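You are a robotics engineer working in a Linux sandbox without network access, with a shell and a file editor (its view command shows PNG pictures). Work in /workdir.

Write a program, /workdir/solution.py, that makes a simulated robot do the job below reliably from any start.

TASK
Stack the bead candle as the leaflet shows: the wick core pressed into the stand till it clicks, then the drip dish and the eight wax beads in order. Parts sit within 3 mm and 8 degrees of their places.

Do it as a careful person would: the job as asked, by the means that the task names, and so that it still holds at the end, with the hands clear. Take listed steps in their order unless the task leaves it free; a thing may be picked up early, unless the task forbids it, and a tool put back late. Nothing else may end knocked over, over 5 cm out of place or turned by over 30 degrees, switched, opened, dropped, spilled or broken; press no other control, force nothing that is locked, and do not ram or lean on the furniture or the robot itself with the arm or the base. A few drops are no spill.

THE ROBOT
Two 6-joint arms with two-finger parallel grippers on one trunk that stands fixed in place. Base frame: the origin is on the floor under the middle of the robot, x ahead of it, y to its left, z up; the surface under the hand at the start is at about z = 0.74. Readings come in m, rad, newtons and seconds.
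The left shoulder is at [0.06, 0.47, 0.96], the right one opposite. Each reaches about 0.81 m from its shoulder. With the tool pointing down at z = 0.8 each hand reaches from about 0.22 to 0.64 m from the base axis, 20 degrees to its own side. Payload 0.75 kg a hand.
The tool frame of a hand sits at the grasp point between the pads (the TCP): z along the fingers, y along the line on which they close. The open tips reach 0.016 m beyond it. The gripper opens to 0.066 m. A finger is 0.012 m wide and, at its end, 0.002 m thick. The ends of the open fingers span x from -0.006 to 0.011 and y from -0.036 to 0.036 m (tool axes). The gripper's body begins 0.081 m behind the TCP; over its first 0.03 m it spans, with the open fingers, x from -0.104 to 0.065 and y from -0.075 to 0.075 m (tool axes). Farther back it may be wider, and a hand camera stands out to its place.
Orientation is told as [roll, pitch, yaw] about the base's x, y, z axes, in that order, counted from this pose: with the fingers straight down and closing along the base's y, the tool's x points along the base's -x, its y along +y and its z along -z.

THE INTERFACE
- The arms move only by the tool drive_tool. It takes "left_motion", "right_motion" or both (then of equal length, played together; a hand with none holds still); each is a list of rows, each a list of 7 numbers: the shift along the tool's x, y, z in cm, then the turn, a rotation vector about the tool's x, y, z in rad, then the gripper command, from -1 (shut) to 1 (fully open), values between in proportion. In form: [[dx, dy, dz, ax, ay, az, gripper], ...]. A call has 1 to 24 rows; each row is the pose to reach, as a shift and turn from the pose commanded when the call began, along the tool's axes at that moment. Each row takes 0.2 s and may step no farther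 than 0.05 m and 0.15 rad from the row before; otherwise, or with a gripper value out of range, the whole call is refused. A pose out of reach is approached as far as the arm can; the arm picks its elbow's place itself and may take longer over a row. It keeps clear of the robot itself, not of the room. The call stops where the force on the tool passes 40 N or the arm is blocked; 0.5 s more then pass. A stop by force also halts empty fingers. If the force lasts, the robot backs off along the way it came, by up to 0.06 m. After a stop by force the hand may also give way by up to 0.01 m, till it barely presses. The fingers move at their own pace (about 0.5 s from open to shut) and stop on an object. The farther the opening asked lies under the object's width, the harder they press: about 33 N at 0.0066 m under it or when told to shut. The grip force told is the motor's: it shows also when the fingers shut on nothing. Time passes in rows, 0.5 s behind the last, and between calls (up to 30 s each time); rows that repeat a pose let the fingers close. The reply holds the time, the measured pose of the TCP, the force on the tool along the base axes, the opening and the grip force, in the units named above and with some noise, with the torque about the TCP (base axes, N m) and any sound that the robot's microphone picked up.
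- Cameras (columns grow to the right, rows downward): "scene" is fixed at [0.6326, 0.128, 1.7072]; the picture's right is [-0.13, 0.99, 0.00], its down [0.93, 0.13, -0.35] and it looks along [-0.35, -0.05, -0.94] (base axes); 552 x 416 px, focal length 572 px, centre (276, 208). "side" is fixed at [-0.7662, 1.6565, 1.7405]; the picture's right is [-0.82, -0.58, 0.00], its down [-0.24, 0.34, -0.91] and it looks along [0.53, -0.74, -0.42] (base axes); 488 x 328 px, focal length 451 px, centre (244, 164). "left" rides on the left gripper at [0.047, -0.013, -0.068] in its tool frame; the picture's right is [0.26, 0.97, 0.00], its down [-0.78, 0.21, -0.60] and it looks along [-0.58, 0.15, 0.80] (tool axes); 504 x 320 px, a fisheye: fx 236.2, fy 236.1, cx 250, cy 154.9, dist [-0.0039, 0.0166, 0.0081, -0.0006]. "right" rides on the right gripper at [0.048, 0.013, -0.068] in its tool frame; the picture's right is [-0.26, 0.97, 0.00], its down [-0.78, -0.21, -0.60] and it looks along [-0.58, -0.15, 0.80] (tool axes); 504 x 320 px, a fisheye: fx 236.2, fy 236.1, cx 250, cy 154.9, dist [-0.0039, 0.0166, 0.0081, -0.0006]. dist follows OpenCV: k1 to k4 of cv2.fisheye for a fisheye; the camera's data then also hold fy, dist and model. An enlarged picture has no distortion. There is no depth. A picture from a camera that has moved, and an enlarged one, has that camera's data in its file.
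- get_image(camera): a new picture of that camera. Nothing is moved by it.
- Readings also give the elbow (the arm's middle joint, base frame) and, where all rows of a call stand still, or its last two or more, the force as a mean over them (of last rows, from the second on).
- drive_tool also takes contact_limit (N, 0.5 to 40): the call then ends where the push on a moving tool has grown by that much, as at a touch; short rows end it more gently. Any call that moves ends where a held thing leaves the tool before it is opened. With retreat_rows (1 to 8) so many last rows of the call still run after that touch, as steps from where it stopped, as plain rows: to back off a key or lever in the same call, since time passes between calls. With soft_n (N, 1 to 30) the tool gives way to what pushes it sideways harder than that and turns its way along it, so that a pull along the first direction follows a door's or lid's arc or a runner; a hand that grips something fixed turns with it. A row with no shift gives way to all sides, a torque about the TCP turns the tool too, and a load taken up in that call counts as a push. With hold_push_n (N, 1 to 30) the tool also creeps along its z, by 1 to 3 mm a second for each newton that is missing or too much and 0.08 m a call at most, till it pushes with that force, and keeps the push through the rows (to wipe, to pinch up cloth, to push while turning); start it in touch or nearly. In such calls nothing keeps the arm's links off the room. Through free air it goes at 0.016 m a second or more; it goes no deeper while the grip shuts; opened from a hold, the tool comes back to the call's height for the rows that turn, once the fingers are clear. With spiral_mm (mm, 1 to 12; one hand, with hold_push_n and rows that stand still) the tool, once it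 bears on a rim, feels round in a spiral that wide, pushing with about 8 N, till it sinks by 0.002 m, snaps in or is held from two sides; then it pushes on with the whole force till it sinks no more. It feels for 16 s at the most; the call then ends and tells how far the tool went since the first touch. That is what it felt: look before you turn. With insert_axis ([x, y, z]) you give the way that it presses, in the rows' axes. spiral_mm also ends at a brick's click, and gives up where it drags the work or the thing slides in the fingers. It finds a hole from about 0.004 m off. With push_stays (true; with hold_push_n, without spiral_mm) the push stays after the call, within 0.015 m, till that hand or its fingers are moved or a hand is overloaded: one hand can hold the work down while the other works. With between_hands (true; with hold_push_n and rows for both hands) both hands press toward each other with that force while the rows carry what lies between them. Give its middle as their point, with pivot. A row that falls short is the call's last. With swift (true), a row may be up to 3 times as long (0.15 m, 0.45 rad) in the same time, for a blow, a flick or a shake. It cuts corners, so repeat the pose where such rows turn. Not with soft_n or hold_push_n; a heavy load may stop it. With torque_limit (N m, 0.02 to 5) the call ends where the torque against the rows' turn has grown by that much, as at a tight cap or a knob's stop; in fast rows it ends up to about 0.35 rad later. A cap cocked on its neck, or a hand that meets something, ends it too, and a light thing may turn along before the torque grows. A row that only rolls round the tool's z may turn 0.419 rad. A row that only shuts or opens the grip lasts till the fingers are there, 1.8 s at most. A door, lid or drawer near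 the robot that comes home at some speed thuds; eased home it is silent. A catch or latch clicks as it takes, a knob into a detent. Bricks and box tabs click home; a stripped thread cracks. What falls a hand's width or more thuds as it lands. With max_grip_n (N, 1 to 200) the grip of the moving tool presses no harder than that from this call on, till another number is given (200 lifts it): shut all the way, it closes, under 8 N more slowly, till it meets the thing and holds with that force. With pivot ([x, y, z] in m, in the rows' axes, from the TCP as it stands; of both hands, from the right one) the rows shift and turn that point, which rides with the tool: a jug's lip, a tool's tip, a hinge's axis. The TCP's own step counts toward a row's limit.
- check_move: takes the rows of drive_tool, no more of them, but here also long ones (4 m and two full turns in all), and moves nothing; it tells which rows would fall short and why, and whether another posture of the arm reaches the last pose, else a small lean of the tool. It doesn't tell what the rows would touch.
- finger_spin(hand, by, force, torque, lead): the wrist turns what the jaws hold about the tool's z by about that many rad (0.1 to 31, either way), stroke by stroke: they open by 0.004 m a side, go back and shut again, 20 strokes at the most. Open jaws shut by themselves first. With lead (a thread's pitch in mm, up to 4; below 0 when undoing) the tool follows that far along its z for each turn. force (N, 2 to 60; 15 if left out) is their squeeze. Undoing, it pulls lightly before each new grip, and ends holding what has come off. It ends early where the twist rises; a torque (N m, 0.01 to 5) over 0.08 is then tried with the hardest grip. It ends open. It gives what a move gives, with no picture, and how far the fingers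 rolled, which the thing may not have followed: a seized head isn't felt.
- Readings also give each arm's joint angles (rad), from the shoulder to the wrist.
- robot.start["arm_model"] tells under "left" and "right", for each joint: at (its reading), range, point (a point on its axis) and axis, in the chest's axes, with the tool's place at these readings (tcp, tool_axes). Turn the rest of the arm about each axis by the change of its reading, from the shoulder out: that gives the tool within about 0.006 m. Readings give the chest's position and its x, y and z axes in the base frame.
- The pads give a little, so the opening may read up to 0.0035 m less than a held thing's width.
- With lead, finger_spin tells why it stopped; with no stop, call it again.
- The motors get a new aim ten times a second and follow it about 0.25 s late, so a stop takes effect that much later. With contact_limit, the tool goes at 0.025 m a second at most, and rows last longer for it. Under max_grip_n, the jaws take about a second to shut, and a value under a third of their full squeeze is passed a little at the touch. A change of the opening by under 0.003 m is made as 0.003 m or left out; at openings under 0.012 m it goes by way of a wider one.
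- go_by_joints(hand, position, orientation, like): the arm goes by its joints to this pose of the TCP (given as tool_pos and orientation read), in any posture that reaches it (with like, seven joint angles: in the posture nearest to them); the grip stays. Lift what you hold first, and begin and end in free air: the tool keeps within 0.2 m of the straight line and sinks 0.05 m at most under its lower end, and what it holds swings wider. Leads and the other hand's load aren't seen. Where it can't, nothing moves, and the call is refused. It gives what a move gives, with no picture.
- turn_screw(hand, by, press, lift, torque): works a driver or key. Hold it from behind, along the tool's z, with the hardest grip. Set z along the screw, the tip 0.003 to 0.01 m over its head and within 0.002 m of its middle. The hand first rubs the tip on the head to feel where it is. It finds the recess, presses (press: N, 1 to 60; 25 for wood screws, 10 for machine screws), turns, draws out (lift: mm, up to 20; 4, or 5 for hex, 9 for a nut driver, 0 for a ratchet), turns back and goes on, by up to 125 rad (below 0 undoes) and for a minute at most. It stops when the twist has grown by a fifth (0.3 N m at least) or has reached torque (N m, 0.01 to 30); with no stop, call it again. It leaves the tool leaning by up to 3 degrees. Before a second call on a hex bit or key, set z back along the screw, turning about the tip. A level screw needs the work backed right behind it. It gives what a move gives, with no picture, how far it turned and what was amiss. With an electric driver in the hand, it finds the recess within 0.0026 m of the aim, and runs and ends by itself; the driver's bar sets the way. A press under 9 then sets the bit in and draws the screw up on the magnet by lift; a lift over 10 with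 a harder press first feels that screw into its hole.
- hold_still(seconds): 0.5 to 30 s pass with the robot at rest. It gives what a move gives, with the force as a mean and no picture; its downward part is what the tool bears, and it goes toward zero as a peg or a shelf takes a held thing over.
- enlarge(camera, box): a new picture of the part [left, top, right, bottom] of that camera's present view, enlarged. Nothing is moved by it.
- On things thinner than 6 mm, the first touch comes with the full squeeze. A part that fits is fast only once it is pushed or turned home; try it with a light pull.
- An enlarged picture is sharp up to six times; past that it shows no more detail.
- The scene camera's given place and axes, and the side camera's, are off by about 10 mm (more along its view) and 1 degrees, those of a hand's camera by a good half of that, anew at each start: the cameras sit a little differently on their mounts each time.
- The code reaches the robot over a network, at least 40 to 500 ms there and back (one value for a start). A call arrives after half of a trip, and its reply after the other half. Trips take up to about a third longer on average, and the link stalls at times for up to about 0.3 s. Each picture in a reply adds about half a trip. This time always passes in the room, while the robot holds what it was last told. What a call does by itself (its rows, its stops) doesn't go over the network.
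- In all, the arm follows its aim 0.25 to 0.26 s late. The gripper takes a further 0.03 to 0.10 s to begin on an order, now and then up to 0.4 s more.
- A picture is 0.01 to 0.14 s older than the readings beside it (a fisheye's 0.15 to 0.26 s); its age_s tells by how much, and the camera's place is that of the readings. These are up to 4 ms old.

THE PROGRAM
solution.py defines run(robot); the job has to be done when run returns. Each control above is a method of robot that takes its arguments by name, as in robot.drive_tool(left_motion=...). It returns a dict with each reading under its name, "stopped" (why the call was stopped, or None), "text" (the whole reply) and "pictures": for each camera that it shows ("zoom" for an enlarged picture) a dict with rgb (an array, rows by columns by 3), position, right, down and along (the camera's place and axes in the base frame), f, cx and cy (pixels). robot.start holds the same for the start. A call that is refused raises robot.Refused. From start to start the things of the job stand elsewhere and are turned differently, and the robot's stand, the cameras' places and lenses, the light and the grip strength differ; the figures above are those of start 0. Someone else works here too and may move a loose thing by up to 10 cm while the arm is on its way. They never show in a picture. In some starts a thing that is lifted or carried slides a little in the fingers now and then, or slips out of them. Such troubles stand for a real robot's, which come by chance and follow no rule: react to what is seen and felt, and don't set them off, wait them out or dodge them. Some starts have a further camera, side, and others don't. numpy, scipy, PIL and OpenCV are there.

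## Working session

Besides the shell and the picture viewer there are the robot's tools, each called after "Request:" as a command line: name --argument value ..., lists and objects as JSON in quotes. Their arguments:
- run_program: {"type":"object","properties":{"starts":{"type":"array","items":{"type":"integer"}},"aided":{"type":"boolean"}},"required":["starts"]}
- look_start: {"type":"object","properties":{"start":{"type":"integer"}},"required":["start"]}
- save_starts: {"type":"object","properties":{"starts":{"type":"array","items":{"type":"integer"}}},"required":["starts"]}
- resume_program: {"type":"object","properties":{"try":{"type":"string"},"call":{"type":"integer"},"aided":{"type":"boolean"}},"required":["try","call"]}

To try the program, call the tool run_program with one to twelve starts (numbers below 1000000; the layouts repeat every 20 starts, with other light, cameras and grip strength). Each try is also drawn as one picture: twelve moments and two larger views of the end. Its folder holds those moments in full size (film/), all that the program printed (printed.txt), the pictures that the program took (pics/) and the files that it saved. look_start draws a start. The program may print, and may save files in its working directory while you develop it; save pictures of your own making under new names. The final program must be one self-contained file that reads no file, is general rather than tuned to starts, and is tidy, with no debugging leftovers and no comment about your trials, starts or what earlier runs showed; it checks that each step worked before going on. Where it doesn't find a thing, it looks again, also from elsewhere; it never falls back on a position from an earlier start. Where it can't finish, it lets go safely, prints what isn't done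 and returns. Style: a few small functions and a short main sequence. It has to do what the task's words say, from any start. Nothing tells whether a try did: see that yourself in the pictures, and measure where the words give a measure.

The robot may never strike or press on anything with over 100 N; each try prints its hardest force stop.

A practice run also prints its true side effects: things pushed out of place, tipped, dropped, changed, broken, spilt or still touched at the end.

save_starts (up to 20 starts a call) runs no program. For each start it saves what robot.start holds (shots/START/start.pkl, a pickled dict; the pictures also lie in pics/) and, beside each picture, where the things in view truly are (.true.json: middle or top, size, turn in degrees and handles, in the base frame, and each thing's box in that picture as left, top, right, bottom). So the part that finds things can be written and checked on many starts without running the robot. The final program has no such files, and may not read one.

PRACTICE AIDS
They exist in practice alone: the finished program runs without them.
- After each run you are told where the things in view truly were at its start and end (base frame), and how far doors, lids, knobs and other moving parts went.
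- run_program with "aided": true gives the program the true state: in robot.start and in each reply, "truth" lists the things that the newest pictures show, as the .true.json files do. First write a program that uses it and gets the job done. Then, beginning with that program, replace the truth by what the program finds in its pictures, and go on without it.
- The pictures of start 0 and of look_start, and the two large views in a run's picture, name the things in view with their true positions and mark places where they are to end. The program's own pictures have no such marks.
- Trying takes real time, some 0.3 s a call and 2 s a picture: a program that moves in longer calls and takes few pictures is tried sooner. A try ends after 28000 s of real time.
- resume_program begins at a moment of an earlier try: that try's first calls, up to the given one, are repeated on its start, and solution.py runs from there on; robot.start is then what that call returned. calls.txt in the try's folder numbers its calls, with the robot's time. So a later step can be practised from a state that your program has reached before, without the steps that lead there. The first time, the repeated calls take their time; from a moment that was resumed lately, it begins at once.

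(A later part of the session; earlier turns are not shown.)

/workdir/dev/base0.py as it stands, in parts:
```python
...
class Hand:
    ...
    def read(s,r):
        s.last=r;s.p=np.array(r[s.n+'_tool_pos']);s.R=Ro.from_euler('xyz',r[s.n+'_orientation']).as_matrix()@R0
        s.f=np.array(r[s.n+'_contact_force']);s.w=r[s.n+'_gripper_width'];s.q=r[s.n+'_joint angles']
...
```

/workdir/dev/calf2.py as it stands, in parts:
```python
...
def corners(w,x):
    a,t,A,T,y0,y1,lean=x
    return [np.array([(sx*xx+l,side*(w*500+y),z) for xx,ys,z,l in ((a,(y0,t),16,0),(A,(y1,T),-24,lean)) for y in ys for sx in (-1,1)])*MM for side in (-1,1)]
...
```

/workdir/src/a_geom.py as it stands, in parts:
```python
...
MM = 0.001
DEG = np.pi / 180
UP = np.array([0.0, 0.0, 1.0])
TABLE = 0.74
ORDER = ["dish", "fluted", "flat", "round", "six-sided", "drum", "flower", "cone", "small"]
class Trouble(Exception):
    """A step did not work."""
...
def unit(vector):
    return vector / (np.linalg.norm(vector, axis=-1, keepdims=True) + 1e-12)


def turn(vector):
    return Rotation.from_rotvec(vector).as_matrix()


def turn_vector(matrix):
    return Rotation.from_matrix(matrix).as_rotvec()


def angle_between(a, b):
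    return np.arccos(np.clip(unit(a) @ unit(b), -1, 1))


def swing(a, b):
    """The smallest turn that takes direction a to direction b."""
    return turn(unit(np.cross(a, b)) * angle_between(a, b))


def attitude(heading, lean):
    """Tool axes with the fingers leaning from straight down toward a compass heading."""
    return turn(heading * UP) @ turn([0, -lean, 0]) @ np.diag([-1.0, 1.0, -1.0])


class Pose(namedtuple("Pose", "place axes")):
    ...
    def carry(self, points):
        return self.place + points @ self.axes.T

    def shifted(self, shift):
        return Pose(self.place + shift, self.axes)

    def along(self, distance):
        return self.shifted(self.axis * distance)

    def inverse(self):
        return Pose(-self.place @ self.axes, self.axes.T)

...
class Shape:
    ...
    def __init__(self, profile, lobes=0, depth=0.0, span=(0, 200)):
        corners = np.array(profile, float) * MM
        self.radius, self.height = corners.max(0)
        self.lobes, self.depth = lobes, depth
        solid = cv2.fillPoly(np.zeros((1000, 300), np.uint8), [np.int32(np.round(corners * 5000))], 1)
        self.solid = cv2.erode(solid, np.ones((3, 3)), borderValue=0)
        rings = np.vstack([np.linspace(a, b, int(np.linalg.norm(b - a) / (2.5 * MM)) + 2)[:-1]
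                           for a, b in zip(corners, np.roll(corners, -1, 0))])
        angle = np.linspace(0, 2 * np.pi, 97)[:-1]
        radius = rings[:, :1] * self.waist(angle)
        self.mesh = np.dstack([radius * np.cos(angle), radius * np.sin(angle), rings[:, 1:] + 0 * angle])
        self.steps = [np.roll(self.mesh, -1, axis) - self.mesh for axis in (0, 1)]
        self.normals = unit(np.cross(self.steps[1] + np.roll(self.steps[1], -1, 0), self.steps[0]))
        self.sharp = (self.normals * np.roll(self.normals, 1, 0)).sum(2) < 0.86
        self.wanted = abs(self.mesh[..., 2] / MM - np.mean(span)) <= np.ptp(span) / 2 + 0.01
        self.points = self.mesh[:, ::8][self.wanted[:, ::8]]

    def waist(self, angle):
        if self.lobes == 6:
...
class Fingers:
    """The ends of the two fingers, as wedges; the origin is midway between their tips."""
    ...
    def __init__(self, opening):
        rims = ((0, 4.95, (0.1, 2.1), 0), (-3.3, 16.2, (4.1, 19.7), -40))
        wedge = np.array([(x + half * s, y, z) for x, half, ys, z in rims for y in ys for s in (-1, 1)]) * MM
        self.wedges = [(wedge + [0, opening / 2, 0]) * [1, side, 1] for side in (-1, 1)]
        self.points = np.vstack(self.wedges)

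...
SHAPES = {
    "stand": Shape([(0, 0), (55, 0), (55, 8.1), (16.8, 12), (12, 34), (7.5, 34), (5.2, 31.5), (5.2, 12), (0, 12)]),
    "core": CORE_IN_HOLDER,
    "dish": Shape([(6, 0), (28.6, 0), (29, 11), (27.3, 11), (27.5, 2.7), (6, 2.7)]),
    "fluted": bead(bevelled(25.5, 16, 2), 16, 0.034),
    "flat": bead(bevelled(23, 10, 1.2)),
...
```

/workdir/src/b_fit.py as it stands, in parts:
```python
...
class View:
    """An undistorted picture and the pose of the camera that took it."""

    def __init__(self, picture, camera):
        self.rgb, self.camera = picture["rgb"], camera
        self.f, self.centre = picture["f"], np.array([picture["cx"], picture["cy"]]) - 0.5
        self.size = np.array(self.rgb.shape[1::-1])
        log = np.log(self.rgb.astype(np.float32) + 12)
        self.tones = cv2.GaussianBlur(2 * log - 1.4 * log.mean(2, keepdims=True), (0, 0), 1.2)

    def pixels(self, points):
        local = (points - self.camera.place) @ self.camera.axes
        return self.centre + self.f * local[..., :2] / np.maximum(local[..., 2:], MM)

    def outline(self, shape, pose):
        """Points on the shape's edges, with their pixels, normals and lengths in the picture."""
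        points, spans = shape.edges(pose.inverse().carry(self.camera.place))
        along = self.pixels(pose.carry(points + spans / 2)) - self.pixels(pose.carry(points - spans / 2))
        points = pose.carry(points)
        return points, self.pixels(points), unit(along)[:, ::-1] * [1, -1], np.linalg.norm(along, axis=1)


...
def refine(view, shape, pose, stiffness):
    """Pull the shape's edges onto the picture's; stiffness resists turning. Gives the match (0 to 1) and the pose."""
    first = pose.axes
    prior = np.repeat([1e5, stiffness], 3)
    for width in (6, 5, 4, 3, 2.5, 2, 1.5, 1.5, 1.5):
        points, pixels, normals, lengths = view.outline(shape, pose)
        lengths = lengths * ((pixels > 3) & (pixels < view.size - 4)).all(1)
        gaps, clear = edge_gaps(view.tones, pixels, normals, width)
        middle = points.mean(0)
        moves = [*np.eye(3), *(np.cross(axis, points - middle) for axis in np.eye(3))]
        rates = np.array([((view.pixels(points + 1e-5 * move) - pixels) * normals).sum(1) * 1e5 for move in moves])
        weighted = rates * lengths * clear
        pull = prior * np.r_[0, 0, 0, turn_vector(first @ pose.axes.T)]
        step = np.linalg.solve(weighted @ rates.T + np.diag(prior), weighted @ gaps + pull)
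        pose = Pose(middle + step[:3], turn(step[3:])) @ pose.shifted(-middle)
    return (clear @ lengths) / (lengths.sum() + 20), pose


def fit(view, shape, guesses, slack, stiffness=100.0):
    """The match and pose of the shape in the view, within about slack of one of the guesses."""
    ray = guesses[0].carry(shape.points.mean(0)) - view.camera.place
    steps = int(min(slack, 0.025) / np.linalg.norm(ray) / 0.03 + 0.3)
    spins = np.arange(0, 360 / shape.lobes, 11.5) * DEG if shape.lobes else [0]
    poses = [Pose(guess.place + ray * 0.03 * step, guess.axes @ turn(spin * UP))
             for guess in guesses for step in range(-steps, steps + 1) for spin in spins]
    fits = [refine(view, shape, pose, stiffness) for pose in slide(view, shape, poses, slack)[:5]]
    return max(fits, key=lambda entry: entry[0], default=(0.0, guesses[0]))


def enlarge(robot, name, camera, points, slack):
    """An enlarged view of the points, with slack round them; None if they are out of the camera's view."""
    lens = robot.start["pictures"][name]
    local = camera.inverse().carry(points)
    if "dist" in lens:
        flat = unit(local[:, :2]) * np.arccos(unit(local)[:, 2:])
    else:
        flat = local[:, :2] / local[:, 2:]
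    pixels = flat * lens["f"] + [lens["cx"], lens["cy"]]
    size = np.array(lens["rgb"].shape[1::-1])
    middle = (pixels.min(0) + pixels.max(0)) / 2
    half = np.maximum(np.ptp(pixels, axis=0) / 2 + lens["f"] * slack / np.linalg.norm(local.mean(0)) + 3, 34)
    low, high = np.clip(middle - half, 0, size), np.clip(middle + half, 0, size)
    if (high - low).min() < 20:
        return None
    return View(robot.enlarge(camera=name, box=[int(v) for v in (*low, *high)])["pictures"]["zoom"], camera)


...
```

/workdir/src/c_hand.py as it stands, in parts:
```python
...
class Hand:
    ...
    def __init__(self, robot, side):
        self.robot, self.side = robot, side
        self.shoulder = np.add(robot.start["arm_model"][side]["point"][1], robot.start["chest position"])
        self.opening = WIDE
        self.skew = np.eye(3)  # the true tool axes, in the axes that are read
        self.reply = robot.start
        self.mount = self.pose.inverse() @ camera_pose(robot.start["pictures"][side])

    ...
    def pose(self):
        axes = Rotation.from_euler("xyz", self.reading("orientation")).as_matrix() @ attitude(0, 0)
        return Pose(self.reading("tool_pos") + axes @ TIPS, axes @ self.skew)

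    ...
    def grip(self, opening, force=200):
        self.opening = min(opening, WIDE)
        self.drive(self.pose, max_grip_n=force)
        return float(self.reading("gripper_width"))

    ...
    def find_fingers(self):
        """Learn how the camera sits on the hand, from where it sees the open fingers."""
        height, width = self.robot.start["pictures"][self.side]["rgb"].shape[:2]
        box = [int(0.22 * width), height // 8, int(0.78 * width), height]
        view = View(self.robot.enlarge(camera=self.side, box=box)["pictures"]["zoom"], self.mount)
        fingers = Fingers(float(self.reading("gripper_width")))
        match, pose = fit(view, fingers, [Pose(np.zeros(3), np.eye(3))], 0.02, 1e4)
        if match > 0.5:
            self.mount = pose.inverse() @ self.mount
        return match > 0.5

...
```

View /tmp/m.png

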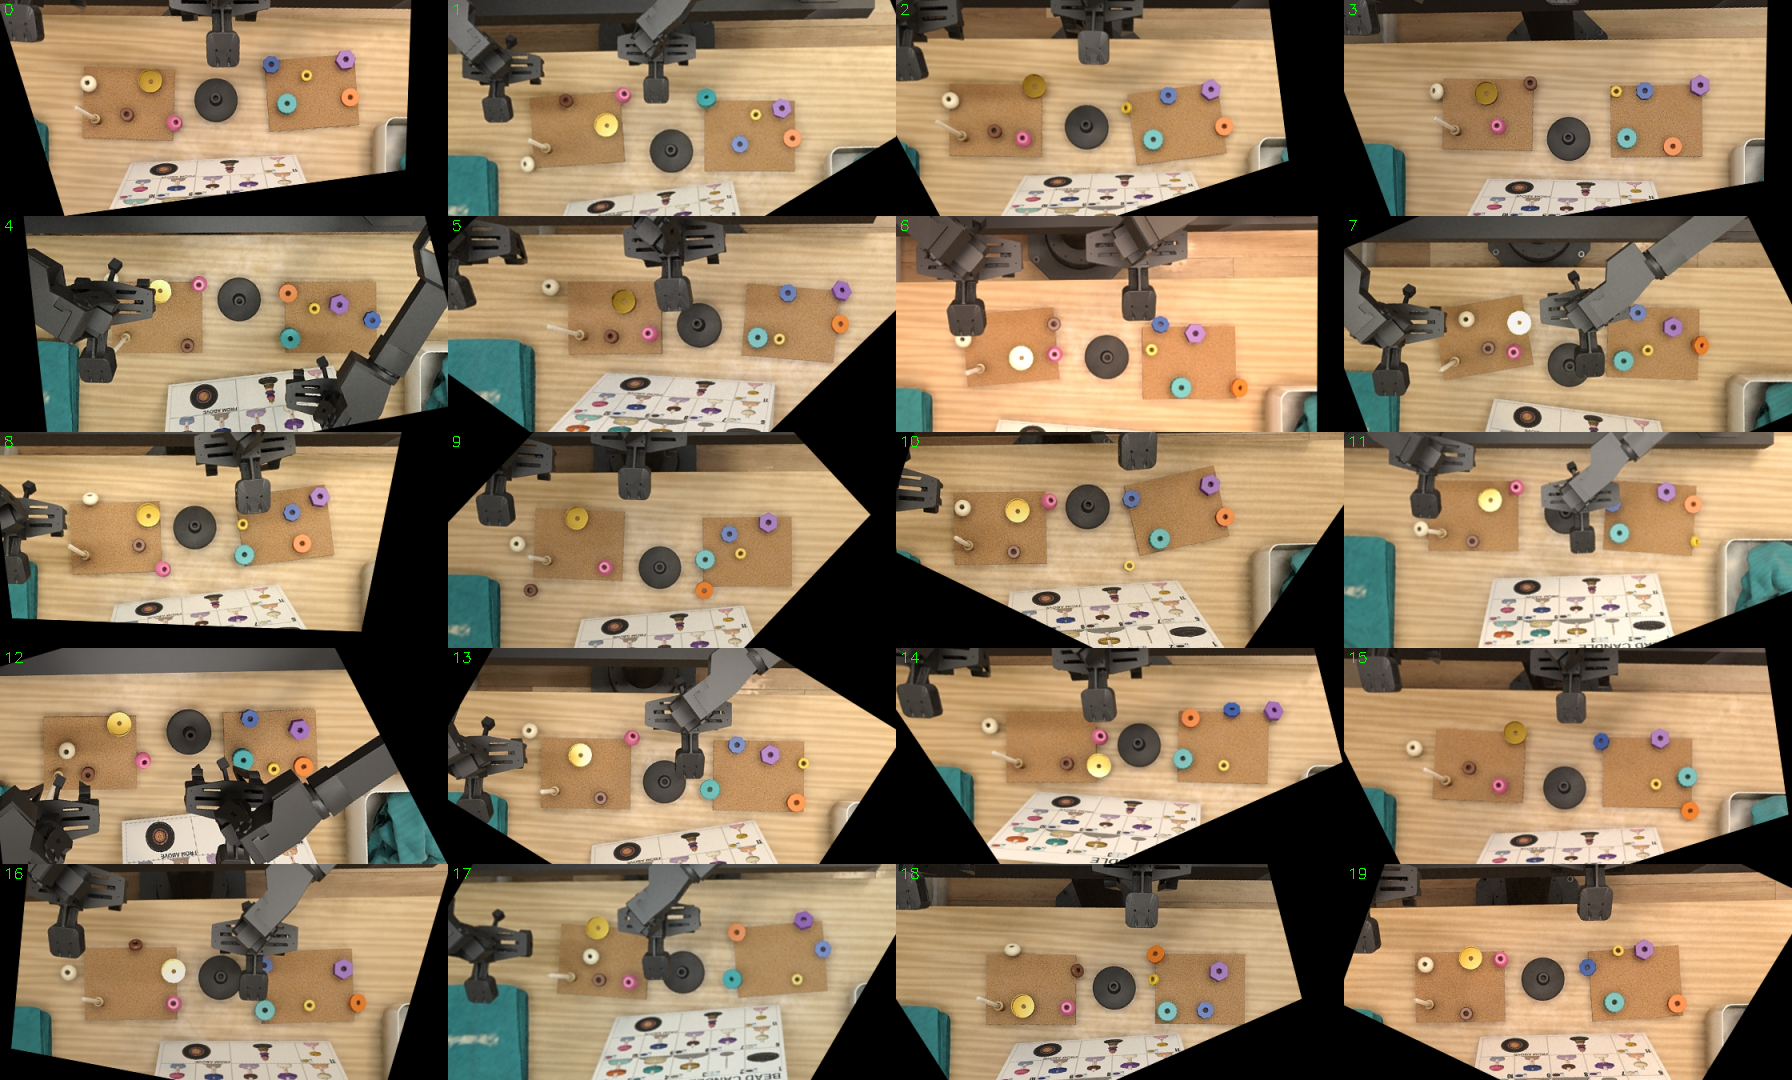

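View /tmp/m1.png

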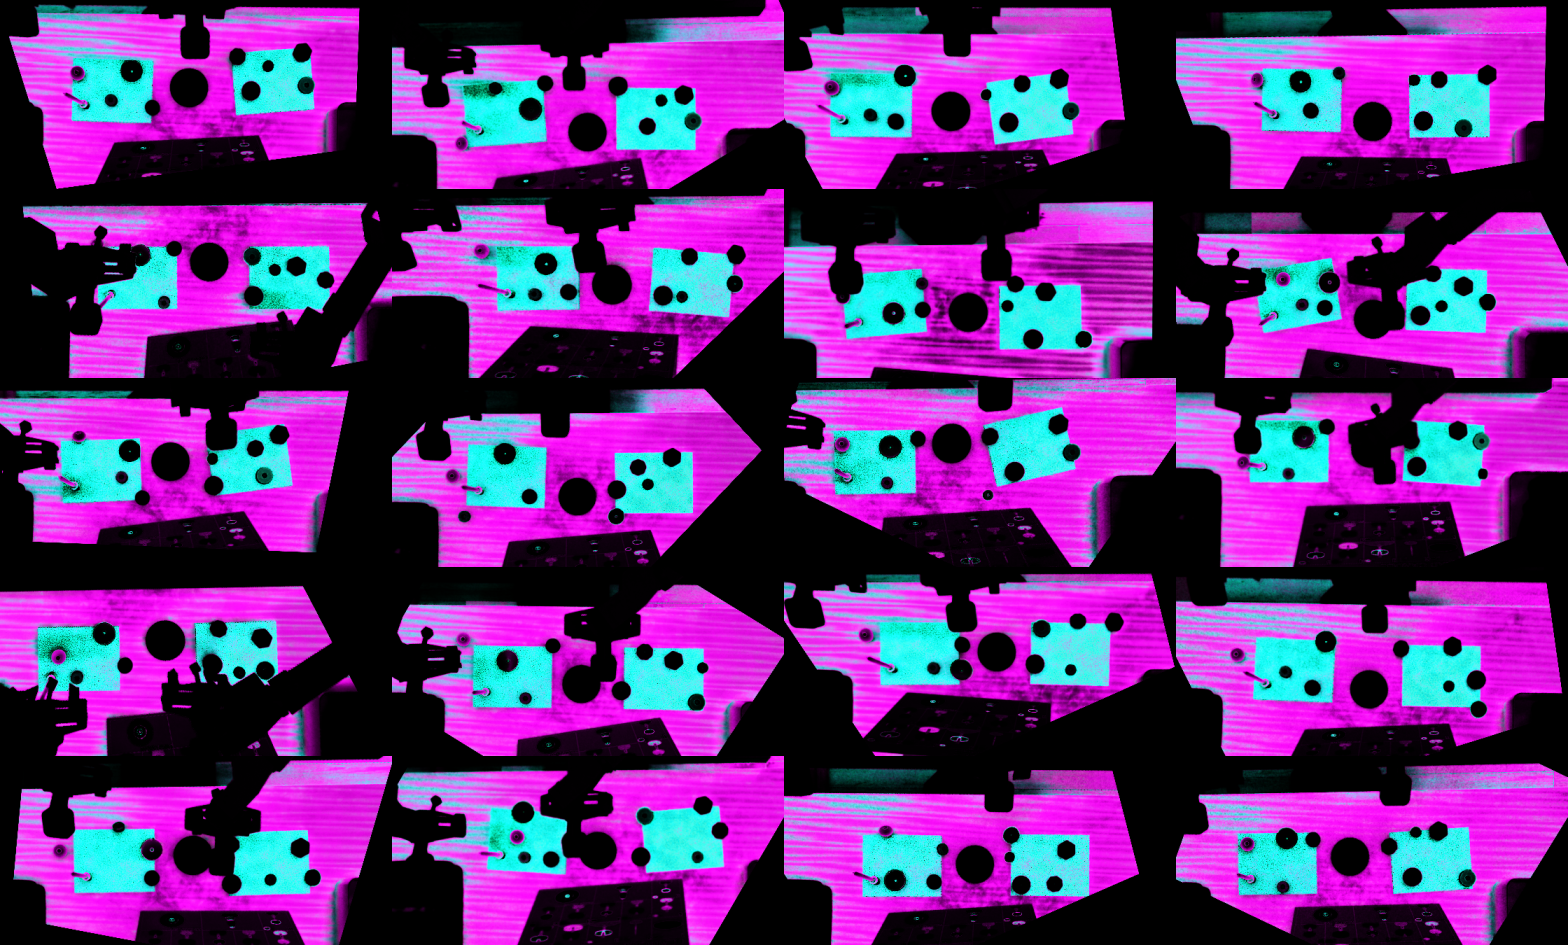

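```bash
cd /workdir && ls runs/007_start0/pics | head -8; cat runs/007_start0/pics/*zoom.json | head -c 700; echo; python3 - <<'E'
import pickle,numpy as np
P=np.array([[*pickle.load(open(f'shots/{s}/start.pkl','rb'))[k+'_tool_pos']] for s in range(20) for k in('left','right')]);print(P.min(0),P.max(0))
E
python3 - <<'E'
import re
s=open('/workdir/src/b_fit.py').read()
s=s[:s.index('def enlarge(')]
s=s.replace('''    """An undistorted picture and the pose of the camera that took it."""''','''    """A picture and the pose of the camera that took it."""''')
s=s.replace('''self.rgb, self.camera = picture["rgb"], camera''','''self.rgb, self.camera, self.fisheye = picture["rgb"], camera, "dist" in picture''')
s=s.replace('''        local = (points - self.camera.place) @ self.camera.axes
''','''        local = (points - self.camera.place) @ self.camera.axes
        if self.fisheye:
            return self.centre + self.f * unit(local[..., :2]) * np.arccos(unit(local)[..., 2:])
''')
open('/workdir/src/b_fit.py','w').write(s)
E
cp -r src dev/src_old; rm src/c_hand.py
cat > src/c_camera.py <<'E'
# ---------------------------------------------------------------- finding things by colour

CELL = 2 * MM
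GRID = np.dstack(np.meshgrid(np.arange(0.16, 0.68, CELL), np.arange(-0.46, 0.66, CELL), [TABLE], indexing="ij"))
TO_TINTS = np.array([[1, 0, 0.117], [-1, 1, 0.117], [0, -1, 0.117]])
# From gleam to shade, against the table's wood: log red over green, log green over blue, lightness.
TINTS = {
    "table": [(-0.02, -0.04, 0.035), (0.1, 0.12, -0.09)],
    "stand": [(-0.12, -0.21, -0.23), (-0.12, -0.22, -0.5)],
    "core": [(-0.09, -0.13, 0.08), (-0.05, -0.05, -0.05)],
    "dish": [(-0.2, -0.28, 0.15), (-0.05, 0.35, 0.09), (0.02, 0.8, -0.16)],
    "fluted": [(-0.45, -0.25, 0.05), (-1.0, -0.28, -0.1)],
    "flat": [(0.22, 0.1, 0.02), (0.45, 0.8, -0.14)],
    "round": [(-0.16, -0.15, 0.12), (-0.09, -0.08, 0.035)],
    "six-sided": [(0.05, -0.55, 0.05), (0.22, -0.85, -0.1)],
    "drum": [(0.05, -0.15, -0.05), (0.3, 0.0, -0.28)],
    "flower": [(-0.25, -0.5, 0.0), (-0.6, -0.9, -0.18)],
    "cone": [(0.2, -0.42, 0.07), (0.55, -0.55, -0.035)],
    "small": [(-0.12, 0.25, 0.09), (0.0, 0.9, -0.07)],
}


def ring(inner, outer):
    """A filter that takes the mean over a ring."""
    radius = np.hypot(*np.mgrid[-36:37, -36:37]) * CELL
    inside = (radius >= inner) & (radius < outer)
    return inside / inside.sum()


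class Chart:
    """A picture laid flat on the table."""

    def __init__(self, view):
        self.view = view
        tints = np.float32(np.log(view.rgb + 8.0) @ TO_TINTS)
        flat = self.lay(tints, 0)
        wood = flat[(flat > [0.08, 0.15, 1.5]).all(2)]
        self.tints = tints - (np.median(wood, axis=0) if len(wood) else 0)

    def lay(self, image, height):
        return cv2.remap(image, np.float32(self.view.pixels(GRID + height * UP)), None, cv2.INTER_LINEAR)

    def likeness(self, name):
        shades = np.vstack([np.linspace(a, b, 9) for a, b in zip(TINTS[name], TINTS[name][1:])])
        return np.exp(-(cKDTree(shades).query(self.tints)[0] / 0.12) ** 2)

    def spots(self, name):
        """Places on the table where the thing may be, the likeliest first."""
        likeness, radius = self.likeness(name), SHAPES[name].radius
        around = ring(radius, radius + 12 * MM)
        if name == "core":
            shaft = np.mean([self.lay(likeness, height * MM) for height in range(35, 150, 10)], axis=0)
            score = cv2.filter2D(shaft, -1, ring(0, 4 * MM) - ring(8 * MM, 16 * MM))
        else:
            score = cv2.filter2D(self.lay(likeness, 15 * MM), -1, ring(5 * MM, radius) - around)
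        score *= 0.3 + cv2.filter2D(self.lay(self.likeness("table"), 15 * MM), -1, around)
        peaks = (score == ndimage.maximum_filter(score, 21)) & (score > 0.05)
        return GRID[peaks][np.argsort(-score[peaks])[:4]]


# ---------------------------------------------------------------- a camera

MATCH = 0.42
TILTS = [turn(tilt * DEG * np.array([np.cos(way), np.sin(way), 0]))
         for tilt in (20, 40) for way in np.arange(0, 360, 45) * DEG]


def camera_pose(picture):
    axes = np.array([picture["right"], picture["down"], picture["along"]], float).T
    return Pose(np.array(picture["position"], float), turn(turn_vector(axes)))


class Camera:
    def __init__(self, robot, name):
        self.robot, self.name = robot, name
        self.lens = robot.start["pictures"][name]

    def viewpoint(self):
        return camera_pose(self.lens)

    def chart(self):
        viewpoint = self.viewpoint()
        return Chart(View(self.robot.get_image(camera=self.name)["pictures"][self.name], viewpoint))

    def enlarge(self, points, slack):
        """A new, enlarged view of the points, with slack round them; None if they are out of sight."""
        whole = View(self.lens, self.viewpoint())
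        pixels = whole.pixels(points)
        margin = whole.f * slack / np.linalg.norm(points.mean(0) - whole.camera.place) + 3
        middle, half = (pixels.min(0) + pixels.max(0)) / 2, np.maximum(np.ptp(pixels, axis=0) / 2 + margin, 34)
        low, high = np.clip(middle - half, 0, whole.size), np.clip(middle + half, 0, whole.size)
        if (high - low).min() < 20:
            return None
        reply = self.robot.enlarge(camera=self.name, box=[int(side) for side in (*low, *high)])
        return View(reply["pictures"]["zoom"], whole.camera)

    def look(self, shape, guess, slack, stiffness=100.0):
        """The pose of the shape near the guess, or None. Unless it is stiff, other tilts are tried too."""
        view = self.enlarge(guess.carry(shape.points), slack)
        if not view:
            return None
        fits = [fit(view, shape, [guess], slack, stiffness)]
        if fits[0][0] < 0.62 and stiffness <= 100:
            fits.append(fit(view, shape, [guess.turned(tilt, guess.carry(shape.middle)) for tilt in TILTS], slack))
        match, pose = max(fits, key=lambda entry: entry[0])
        return pose if match > MATCH else None

    def find(self, name, chart):
        """The pose of a thing anywhere on the table, or None."""
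        shape = SHAPES[name]
        for spot in chart.spots(name):
            guess = Pose(spot + (name != "stand") * 7 * MM * UP, np.eye(3))
            pose = self.look(shape, guess, 0.02, 100.0 if name in ORDER else 1e4)
            if pose:
                middle = pose.carry(shape.middle)
                ray = middle - chart.view.camera.place
                stretch = (guess.carry(shape.middle) - middle)[2] / ray[2]
                if abs(stretch) < 0.15:
                    return pose.shifted(ray * stretch) if self.name == "scene" else pose
        return None


E
cat > src/d_hand.py <<'E'
# ---------------------------------------------------------------- a hand

WIDE = 0.066
TIPS = np.array([0.006, 0.0, 0.016])
ARM, WRIST = 0.606, 0.2
CRUISE = 0.96


class Hand(Camera):
    """One arm with its camera. Its pose is that of the point between the fingertips, with the tool's axes."""

    def __init__(self, robot, name):
        super().__init__(robot, name)
        self.shoulder = np.add(robot.start["arm_model"][name]["point"][1], robot.start["chest position"])
        self.reply = robot.start
        self.skew = np.eye(3)  # the true tool axes, in the axes that are read
        self.offset = np.zeros(3)  # from where the scene camera sees a thing to where this hand finds it
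        self.mount = self.pose.inverse() @ camera_pose(self.lens)
        self.command = self.polar(self.pose)
        self.opening = WIDE
        self.held = None  # the pose of the held part, in the hand's frame
        self.taken_at = None
        self.parked = self.fingers_found = False

    def reading(self, name):
        return np.array(self.reply[f"{self.name}_{name}"], float)

    @property
    def pose(self):
        axes = Rotation.from_euler("xyz", self.reading("orientation")).as_matrix() @ attitude(0, 0)
        return Pose(self.reading("tool_pos") + axes @ TIPS, axes @ self.skew)

    def bearing(self, place):
        return np.arctan2(*(place - self.shoulder)[1::-1])

    def polar(self, pose):
        """Bearing, radius and height of the TCP, then the tool's lean, sideways tilt and roll."""
        tool = pose @ Pose(-TIPS @ self.skew, self.skew.T)
        bearing = self.bearing(tool.place)
        angles = Rotation.from_matrix(attitude(bearing, 0).T @ tool.axes).as_euler("YXZ") * [-1, 1, 1]
        return np.array([bearing, level_distance(tool.place, self.shoulder), tool.place[2], *angles])

    def tool(self, polar):
        axes = attitude(polar[0], polar[3]) @ Rotation.from_euler("XZ", polar[4:]).as_matrix()
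        return Pose(self.shoulder * [1, 1, 0] + turn(polar[0] * UP) @ [polar[1], 0, polar[2]], axes)

    def posture(self, polar):
        """How far the arm is stretched (1 at the most) and the wrist's three angles."""
        tool = self.tool(polar)
        wrist = tool.along(-WRIST).place
        stretch = np.linalg.norm(wrist - self.shoulder) / ARM
        forearm = attitude(self.bearing(wrist), angle_between(wrist - self.shoulder, -UP) - np.arccos(min(stretch, 1)))
        return stretch, Rotation.from_matrix(forearm.T @ tool.axes).as_euler("ZYZ")

    def aim(self, place, held=None):
        """The pose that stands the held part upright at place, with the fingers in the arm's plane."""
        held = held or self.held
        axes = attitude(self.bearing(place), 30 * DEG)
        axes = swing(axes @ held.axis, UP) @ axes
        pose = Pose(place - axes @ held.place, axes)
        for _ in range(3):
            lean, tilt = self.polar(pose)[3:5]
            if lean > 15 * DEG:
                pose = pose.turned(turn(tilt / np.sin(lean) * UP), place)
        return pose

    # ---- moving

    def send(self, command, pace=0.035, **options):
        """Take the arm's command to new polar values, drawn in to what it can reach."""
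        command = command * [1, 1, 1, 1, abs(command[4]) > DEG, 1]
        while self.posture(command)[0] > 0.995 and command[1] > 0.3:
            command[1] -= MM
        change = abs(command - self.command)
        travel = np.linalg.norm(change[:3] * [max(command[1], self.command[1]), 1, 1])
        way = np.linspace(self.command, command, int(max(travel / pace, change[[0, 3, 4, 5]].sum() / 0.14)) + 2)
        for first in range(1, len(way), 24):
            steps = [self.tool(way[first - 1]).inverse() @ self.tool(polar) for polar in way[first:first + 24]]
            rows = [[*(100 * step.place), *turn_vector(step.axes), 2 * self.opening / WIDE - 1] for step in steps]
            self.reply = self.robot.drive_tool(**{f"{self.name}_motion": np.array(rows).tolist()}, **options)
            if self.reply["stopped"]:
                self.command = self.polar(self.pose)
                raise Trouble(f"the {self.name} arm was stopped ({self.reply['stopped']})")
        self.command = command

    def nudge(self, goal, pace=4 * MM):
        """Add what still lies between the hand and the goal to the command."""
        wanted = self.polar(goal)
        self.send(wanted + (self.command - self.polar(self.pose)) * [1, 1, 1, 1, 0, 1], pace)

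    def move(self, goal):
        """Go to the goal through free air, to within about a centimetre."""
        self.parked = False
        rising = goal.place[2] > self.pose.place[2] - 0.02
        self.send(self.polar(goal.shifted(rising * 0.01 * UP)))

    def glide(self, goal, stride=6 * MM, within=0.8 * MM, lag=25 * MM):
        """Go along the vertical through the goal in short strides. False if the hand lags, as it bears on something."""
        for _ in range(int(abs(goal.place[2] - self.pose.place[2]) / stride) + 12):
            gap = goal.place[2] - self.pose.place[2]
            if level_distance(goal.place, self.pose.place) < within and abs(gap) < 1.2 * within:
                break
            if gap < 0 and self.polar(self.pose)[2] - self.command[2] > lag:
                return False
            rise = np.clip(gap * (0.8 if gap < 0 else 1.5), -stride, stride)
            self.nudge(goal.shifted((rise - gap) * UP), max(4 * MM, stride / 2))
        return True

    def rise(self):
        if self.pose.place[2] < CRUISE - 0.015:
            self.move(self.pose.at_height(CRUISE))

    def travel(self, goal):
        """Go to the goal over the top of everything on the table."""
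        self.rise()
        self.move(goal.at_height(max(CRUISE, goal.place[2])))
        if goal.place[2] < CRUISE:
            self.move(goal)

    def park(self):
        """Go out of the scene camera's way, with the wrist unwound."""
        if not self.parked:
            self.rise()
            polar = np.array([0.65 * np.sign(self.shoulder[1]), 0.24, 1.04, 0.2, 0, 0])
            self.reply = self.robot.go_by_joints(hand=self.name, position=self.tool(polar).place.tolist(),
                                                 orientation=[0, -polar[3], polar[0]], like=[0, 0, 0, 1.8, 0, 1.3, 0])
            self.command, self.parked = polar, True

    def grip(self, opening, force=20):
        self.opening = min(opening, WIDE)
        self.send(self.command, max_grip_n=force)

    # ---- seeing

    def viewpoint(self):
        self.send(self.command)
        return self.pose @ self.mount

    def overlook(self, name, place):
        """Look for a thing from above and a little short of place; gives its pose or None."""
        bearing = self.bearing(place)
        radius = np.clip(level_distance(place, self.shoulder) - 0.12, 0.17, 0.55)
        self.travel(self.tool([bearing, radius, CRUISE, 0.0, 0, 0]))
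        if not self.fingers_found:
            self.find_fingers()
        return self.find(name, self.chart())

    def find_fingers(self):
        """Learn how the camera sits on the hand, from where it sees the open fingers."""
        fingers = Fingers(float(self.reading("gripper_width")))
        view = self.enlarge(self.pose.carry(fingers.points), 0.012)
        match, pose = fit(view, fingers, [self.pose], 0.02, 1e4)
        if match > 0.55:
            self.mount, self.fingers_found = pose.inverse() @ view.camera, True

    def see(self, name, shape, guess, slack, stiffness=100.0):
        pose = self.look(shape, guess, slack, stiffness)
        if not pose:
            raise Trouble(f"the {self.name} hand lost sight of the {name}")
        return pose

    def see_held(self, name, shape, stiffness=100.0):
        """Check that the part is still in the fingers, and learn how it sits there."""
        if self.reading("gripper_width") < 4 * MM:
            self.held = None
            raise Trouble(f"the {name} is not in the fingers")
        pose = self.see(name, shape, self.pose @ self.held, 8 * MM, stiffness)
        self.held = self.pose.inverse() @ pose

    def level_by(self, pose):
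        """Correct the hand's attitude by a thing seen at pose that in truth stands level; gives its pose."""
        seen = self.pose.inverse() @ pose
        self.skew = self.skew @ swing(seen.axis, UP @ self.pose.axes)
        return self.pose @ seen


E
python3 - <<'E'
p='/workdir/src/a_geom.py';s=open(p).read()
s=s.replace('''def swing(a, b):''','''def level_distance(a, b):
    return np.linalg.norm((a - b)[..., :2], axis=-1)


def swing(a, b):''')
s=s.replace('''    def inverse(self):''','''    def at_height(self, height):
        return self.shifted((height - self.place[2]) * UP)

    def turned(self, matrix, pivot):
        return Pose(pivot, matrix) @ self.shifted(-pivot)

    def inverse(self):''')
s=s.replace('''        self.points = self.mesh[:, ::8][self.wanted[:, ::8]]
''','''        self.points = self.mesh[:, ::8][self.wanted[:, ::8]]
        self.middle = self.points.mean(0)
''')
s=s.replace('''        self.points = np.vstack(self.wedges)''','''        self.points = np.vstack([wedge[:4] for wedge in self.wedges] + [[0, 0, -0.04]])
        self.middle = np.zeros(3)''')
s=s.replace('''        self.lobes, self.depth = lobes, depth
''','''        self.widest_at = corners[corners[:, 0] > self.radius - 0.5 * MM, 1].mean()
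        self.lobes, self.depth = lobes, depth
''')
open(p,'w').write(s)
p='/workdir/src/b_fit.py';s=open(p).read()
s=s.replace("shape.points.mean(0)","shape.middle").replace("pose = Pose(middle + step[:3], turn(step[3:])) @ pose.shifted(-middle)","pose = pose.turned(turn(step[3:]), middle).shifted(step[:3])")
open(p,'w').write(s)
E
cat > dev/lib.py <<'E'
import glob,pickle,json
exec(''.join(open(f).read() for f in sorted(glob.glob('/workdir/src/*.py'))))
np.set_printoptions(precision=2,suppress=True,linewidth=200)
def truth(s,cam='scene'):
    return {{'iron':'stand','drip':'dish','wick':'core','core':'b'}.get(t['name'].split()[0],t['name'].split()[0]):t for t in json.load(open(f'/workdir/shots/{s}/pics/000_{cam}.true.json'))['things']}
def start(s): return pickle.load(open(f'/workdir/shots/{s}/start.pkl','rb'))
E
cat > dev/t4.py <<'E'
import sys,time;sys.path[:0]=['dev','.']
from lib import *
for cam in sys.argv[1:]:
  for s in range(20):
    p=start(s)['pictures'][cam];t0=time.time();c=Chart(View(p,camera_pose(p)));T=truth(s,cam);o=''
    for k in SHAPES:
        if k not in T:o+='%-5s --    '%k[:5];continue
        P=c.spots(k);d=level_distance(P,np.array(T[k]['centre'])) if len(P) else [1];i=np.argmin(d)
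        o+='%-5s %s %3d '%(k[:5],i if d[i]<.06 else 'X',d[i]*1000)
    print(cam,'%2d'%s,o,'%.1f'%(time.time()-t0))
E
python3 dev/t4.py scene left right
```

```text
000_left.json
000_left.png
000_right.json
000_right.png
000_scene.json
000_scene.png
000_side.json
000_side.png
{"position": [0.3189, -0.2854, 0.876], "right": [-0.3874, 0.9031, 0.1855], "down": [0.1847, -0.1211, 0.9753], "along": [0.9032, 0.4122, -0.1198], "f": 301.5, "cx": 248.3, "cy": 196.3, "age_s": 0.243}{"position": [0.3187, -0.2856, 0.8761], "right": [-0.3867, 0.9033, 0.1854], "down": [0.1867, -0.1202, 0.9751], "along": [0.9031, 0.4116, -0.1221], "f": 746.1, "cx": 240.0, "cy": 585.8, "age_s": 0.254}{"position": [0.3593, -0.2662, 0.8287], "right": [-0.386, 0.9037, 0.1855], "down": [0.1908, -0.1185, 0.9745], "along": [0.9025, 0.4115, -0.1268], "f": 606.9, "cx": 247.1, "cy": 474.8, "age_s": 0.222}{"position": [0.3786, -0.2553, 0.8086], "right": [-0.3869, 0.9034, 0.1846], "down": [0.1868, -0.1192, 
[ 0.2624 -0.2947  0.9542] [0.4519 0.2767 1.0855]
scene  0 stand 0  17 core  0  17 dish  0  19 flute 0  18 flat  0  17 round 0  24 six-s 0  17 drum  0  21 flowe 0  17 cone  0  20 small 0  17  1.0
scene  1 stand 0  22 core  0  25 dish  0  24 flute 0  19 flat  0  16 round 0  27 six-s 0  18 drum  0  26 flowe 0  18 cone  0  25 small 0  18  1.0
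scene  2 stand 0  18 core  0  22 dish  0  23 flute 0  18 flat  0  17 round 0  30 six-s 0  18 drum  0  25 flowe 0  19 cone  0  23 small 0  21  1.0
scene  3 stand 0  16 core  0  20 dish  0  16 flute 0  18 flat  0  20 round 0  16 six-s 0  21 drum  0  14 flowe 0  18 cone  0  15 small 0  17  1.0
scene  4 stand 0  12 core  0  22 dish  0  16 flute 0  16 flat  0  14 round X  66 six-s 0  15 drum  0  15 flowe 0  16 cone  0  13 small 0  15  1.0
scene  5 stand 0   8 core  0  12 dish  0  13 flute 0  10 flat  0   9 round 0  21 six-s 0  11 drum  0  16 flowe 0  10 cone  0  13 small 0   8  1.0
scene  6 stand 0  19 core  0  21 dish  0  18 flute 0  26 flat  0  28 round X 243 six-s 0  21 drum  0  18 flowe 0  19 cone  0  19 small 0  22  1.0
scene  7 stand 0  33 core  0  29 dish  0  32 flute 0  34 flat  0  34 round 0  32 six-s 0  33 drum  0  32 flowe 0  33 cone  0  32 small 0  34  1.0
scene  8 stand 0  11 core  0  14 dish  0  11 flute 0  10 flat  0  10 round 0  12 six-s 0  11 drum  0  10 flowe 0   9 cone  0   8 small 0   9  1.0
scene  9 stand 0   9 core  0   5 dish  0   8 flute 0  13 flat  0  14 round 0   4 six-s 0  17 drum  0   4 flowe 0  14 cone  0   9 small 0  15  0.9
scene 10 stand 0  26 core  0  22 dish  0  26 flute 0  25 flat  0  28 round 0  30 six-s 0  29 drum  0  24 flowe 0  29 cone  0  28 small 0  24  1.0
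scene 11 stand 3  10 core  0   2 dish  0   7 flute 0  10 flat  0  12 round 0   4 six-s 0  11 drum  0   5 flowe 0  25 cone  0   6 small 0  12  1.0
scene 12 stand 0  14 core  3  13 dish  0  17 flute 0  21 flat  0  21 round 0  25 six-s 0  20 drum  0  23 flowe 0  15 cone  0  17 small 0  21  1.0
scene 13 stand 0  17 core  0  20 dish  0  19 flute 0  18 flat  0  20 round 0  22 six-s 0  21 drum  0  14 flowe 0  20 cone  0  19 small 0  22  1.0
scene 14 stand 0  13 core  0  15 dish  0  13 flute 0  15 flat  0  14 round 0  14 six-s 0  14 drum  0  14 flowe 0  13 cone  0  13 small 0  13  1.0
scene 15 stand 0   3 core  0   6 dish  0   1 flute 0   7 flat  0   8 round 0   6 six-s 0   5 drum  0   6 flowe 0   4 cone  0   6 small 0   6  1.0
scene 16 stand 1   9 core  0   5 dish  0  10 flute 0  11 flat  0  17 round 0   7 six-s 0  20 drum  0  13 flowe 0  15 cone  0   7 small 0  15  1.0
scene 17 stand 0  16 core  0  22 dish  0  15 flute 0  16 flat  0  15 round 0  14 six-s 0  16 drum  0  16 flowe 0  16 cone  0  16 small 0  16  0.9
scene 18 stand 0   3 core  0   3 dish  0   1 flute 0   2 flat  0   3 round 0   1 six-s 0   3 drum  0   3 flowe 0   4 cone  0   0 small 0   3  0.9
scene 19 stand 0   8 core  0  16 dish  0   9 flute 0  13 flat  0  13 round 0  11 six-s 0  12 drum  0  12 flowe 0   9 cone  0   9 small 0  12  0.9
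left  0 stand 0  35 core  3  15 dish  0  35 flute 0  54 flat  X  94 round 0  36 six-s X  83 drum  0  27 flowe 0  47 cone  0  30 small X  60  1.0
left  1 stand 0  11 core  X 342 dish  3  32 flute 0  16 flat  X 122 round X 256 six-s 0  37 drum  0   7 flowe 0  17 cone  0   8 small 0  24  1.0
left  2 stand 0   7 core  0  35 dish  0   9 flute 0   4 flat  0  15 round 0  29 six-s 0  10 drum  0  15 flowe 0   5 cone  0   3 small 0   2  1.2
left  3 stand 0   7 core  X 223 dish  1  20 flute 0   9 flat  0  23 round 0  31 six-s 0   7 drum  0  16 flowe 0   1 cone  0   9 small 0   3  1.1
left  4 stand X 236 core  X 348 dish  X 253 flute 0  17 flat  X 113 round X 236 six-s X 1000 drum  0  33 flowe 0  28 cone  X 1000 small X 1000  1.1
left  5 stand 0  12 core  0  36 dish  0  19 flute 0  19 flat  0  36 round X 132 six-s 0  41 drum  0  16 flowe 0  27 cone  0  13 small 0  23  1.1
left  6 stand 0  35 core  X 437 dish  X 237 flute 0  33 flat  X  76 round X  81 six-s 0  28 drum  0  44 flowe 0  26 cone  X 1000 small 0  29  1.2
left  7 stand 0  15 core  2  26 dish  0  15 flute 0  39 flat  1  34 round 0  10 six-s 0  52 drum  0   9 flowe 0  37 cone  0   8 small X 312  1.2
left  8 stand 0  18 core  0  50 dish  0  20 flute 0   2 flat  0   7 round X 151 six-s 0  20 drum  0  29 flowe 0  10 cone  0  29 small 0   7  1.1
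left  9 stand 0  19 core  X 217 dish  0   6 flute 0  17 flat  0  23 round 0   8 six-s 0  28 drum  X 568 flowe 0  26 cone  0   6 small X 180  1.2
left 10 stand 0   8 core  0  19 dish  0   5 flute 0  28 flat  0  36 round 0  19 six-s 0  33 drum  0  13 flowe 0  18 cone  0   2 small 0  20  1.2
left 11 stand 0  15 core  0  55 dish  2  21 flute 0  24 flat  0  38 round 0  23 six-s 0  33 drum  0  12 flowe 0  21 cone  X 1000 small 0  37  1.1
left 12 stand 0  10 core  X 283 dish  2  25 flute 0  19 flat  0  30 round 0  32 six-s 0  28 drum  0  25 flowe 0  11 cone  0  17 small 0  22  1.1
left 13 stand 0   8 core  X 194 dish  3  10 flute 0  20 flat  X  71 round 0   4 six-s 0  26 drum  X 156 flowe 0  17 cone  0   9 small 0  34  1.1
left 14 stand 0   3 core  0  24 dish  1   7 flute 0  10 flat  0   9 round 0  16 six-s 0  15 drum  0   6 flowe 0  11 cone  0   5 small X 190  1.2
left 15 stand 0   7 core  X 329 dish  0  13 flute 0  29 flat  X 123 round X 293 six-s 0  21 drum  0  29 flowe 0  15 cone  X 1000 small 0  35  1.2
left 16 stand 0  11 core  X 340 dish  0  18 flute 0   7 flat  0  21 round X 289 six-s 0  13 drum  0  37 flowe 0  10 cone  0  21 small X 155  1.1
left 17 stand 0   9 core  0   1 dish  1  12 flute 0  13 flat  0  13 round 0  16 six-s 0  16 drum  0  10 flowe 0  21 cone  0   9 small 0  17  1.2
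left 18 stand 0  30 core  X 368 dish  X 157 flute 0  23 flat  0  21 round 0  27 six-s 0  30 drum  0  28 flowe 0  23 cone  X 1000 small 0  21  1.1
left 19 stand 0  23 core  X 360 dish  2  11 flute 0  47 flat  0  53 round 0  23 six-s 0  24 drum  X 328 flowe 0  24 cone  X 1000 small 0  25  1.2
right  0 stand 0  40 core  0  41 dish  0  29 flute X  86 flat  3  52 round 0  24 six-s X 1000 drum  0  31 flowe X  62 cone  0  53 small X 355  1.1
right  1 stand 0  11 core  1  15 dish  0   4 flute X 617 flat  X 142 round 0   3 six-s X 1000 drum  0   2 flowe X 1000 cone  0   2 small X 374  1.2
right  2 stand 0  23 core  0  12 dish  0  23 flute 0  39 flat  X  94 round 0  24 six-s X 1000 drum  0  26 flowe 0  27 cone  0  31 small 0  27  1.1
right  3 stand 0  44 core  0  24 dish  0  22 flute X  85 flat  1  23 round 0  18 six-s X 1000 drum  0  30 flowe X  86 cone  0  27 small X  67  1.1
right  4 stand 0  29 core  0  16 dish  0  21 flute 0  26 flat  0  26 round 0  26 six-s 0  27 drum  0  19 flowe 0  34 cone  0  23 small 0  29  1.2
right  5 stand 0  52 core  1  28 dish  0  25 flute X  90 flat  X 140 round 0  26 six-s X 1000 drum  0  22 flowe X 495 cone  0  29 small X 364  1.1
right  6 stand 0   8 core  2  15 dish  0   3 flute X 658 flat  0  30 round 0   5 six-s 0  30 drum  0   8 flowe 0  15 cone  0   6 small 0  16  1.1
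right  7 stand 0  22 core  2  28 dish  0  16 flute 0  55 flat  X 175 round 0  16 six-s X 1000 drum  0  16 flowe X 1000 cone  0  16 small X 317  1.1
right  8 stand 0  44 core  0   6 dish  X 227 flute X 548 flat  X 368 round X 118 six-s X 1000 drum  0   9 flowe X 1000 cone  0   9 small X 1000  1.1
right  9 stand 0  50 core  1  24 dish  0  16 flute 0  52 flat  X 106 round 0  20 six-s X 1000 drum  0  25 flowe X  61 cone  0  20 small X  67  1.1
right 10 stand X 269 core  0  14 dish  X 162 flute X 657 flat  X 484 round 0  24 six-s X 1000 drum  0  13 flowe X 1000 cone  X 1000 small 0  57  1.1
right 11 stand 0   8 core  0  26 dish  0  25 flute 0  12 flat  0  15 round 2  21 six-s 0  17 drum  0  36 flowe 0   1 cone  0  19 small 0  29  1.1
right 12 stand 0  31 core  0  24 dish  3  31 flute 0  57 flat  X  89 round 0  13 six-s X 1000 drum  0  14 flowe X 1000 cone  0  17 small X 1000  1.1
right 13 stand 0  14 core  0   7 dish  0  13 flute 0  48 flat  X 144 round 2  36 six-s X 1000 drum  0  17 flowe X 1000 cone  X 1000 small X 1000  1.1
right 14 stand 0  13 core  0   6 dish  X 199 flute 0  27 flat  0  26 round 0  14 six-s X 1000 drum  0   5 flowe X 553 cone  0   4 small 0  43  1.1
right 15 stand 1  36 core  0  37 dish  0  15 flute 0  31 flat  X 148 round 0  28 six-s 0  33 drum  0  23 flowe 0   9 cone  0  22 small 0   6  1.1
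right 16 stand 0  13 core  0  32 dish  0  13 flute 0  18 flat  X 168 round 0  52 six-s 0  40 drum  0  26 flowe 0  20 cone  0  29 small 0  35  1.1
right 17 stand 0   3 core  0   3 dish  1  23 flute 0  33 flat  X 346 round 0  14 six-s X 1000 drum  0  14 flowe X 1000 cone  0   8 small X 1000  1.0
right 18 stand 0   9 core  1   6 dish  0   5 flute 0   8 flat  0   7 round 0  10 six-s 0  29 drum  0   7 flowe 0  11 cone  X 1000 small 0   3  1.1
right 19 stand 0  16 core  0  18 dish  0   5 flute 0  34 flat  0  28 round 0   5 six-s X 1000 drum  0  10 flowe 0  26 cone  0   9 small 0  40  1.1
```

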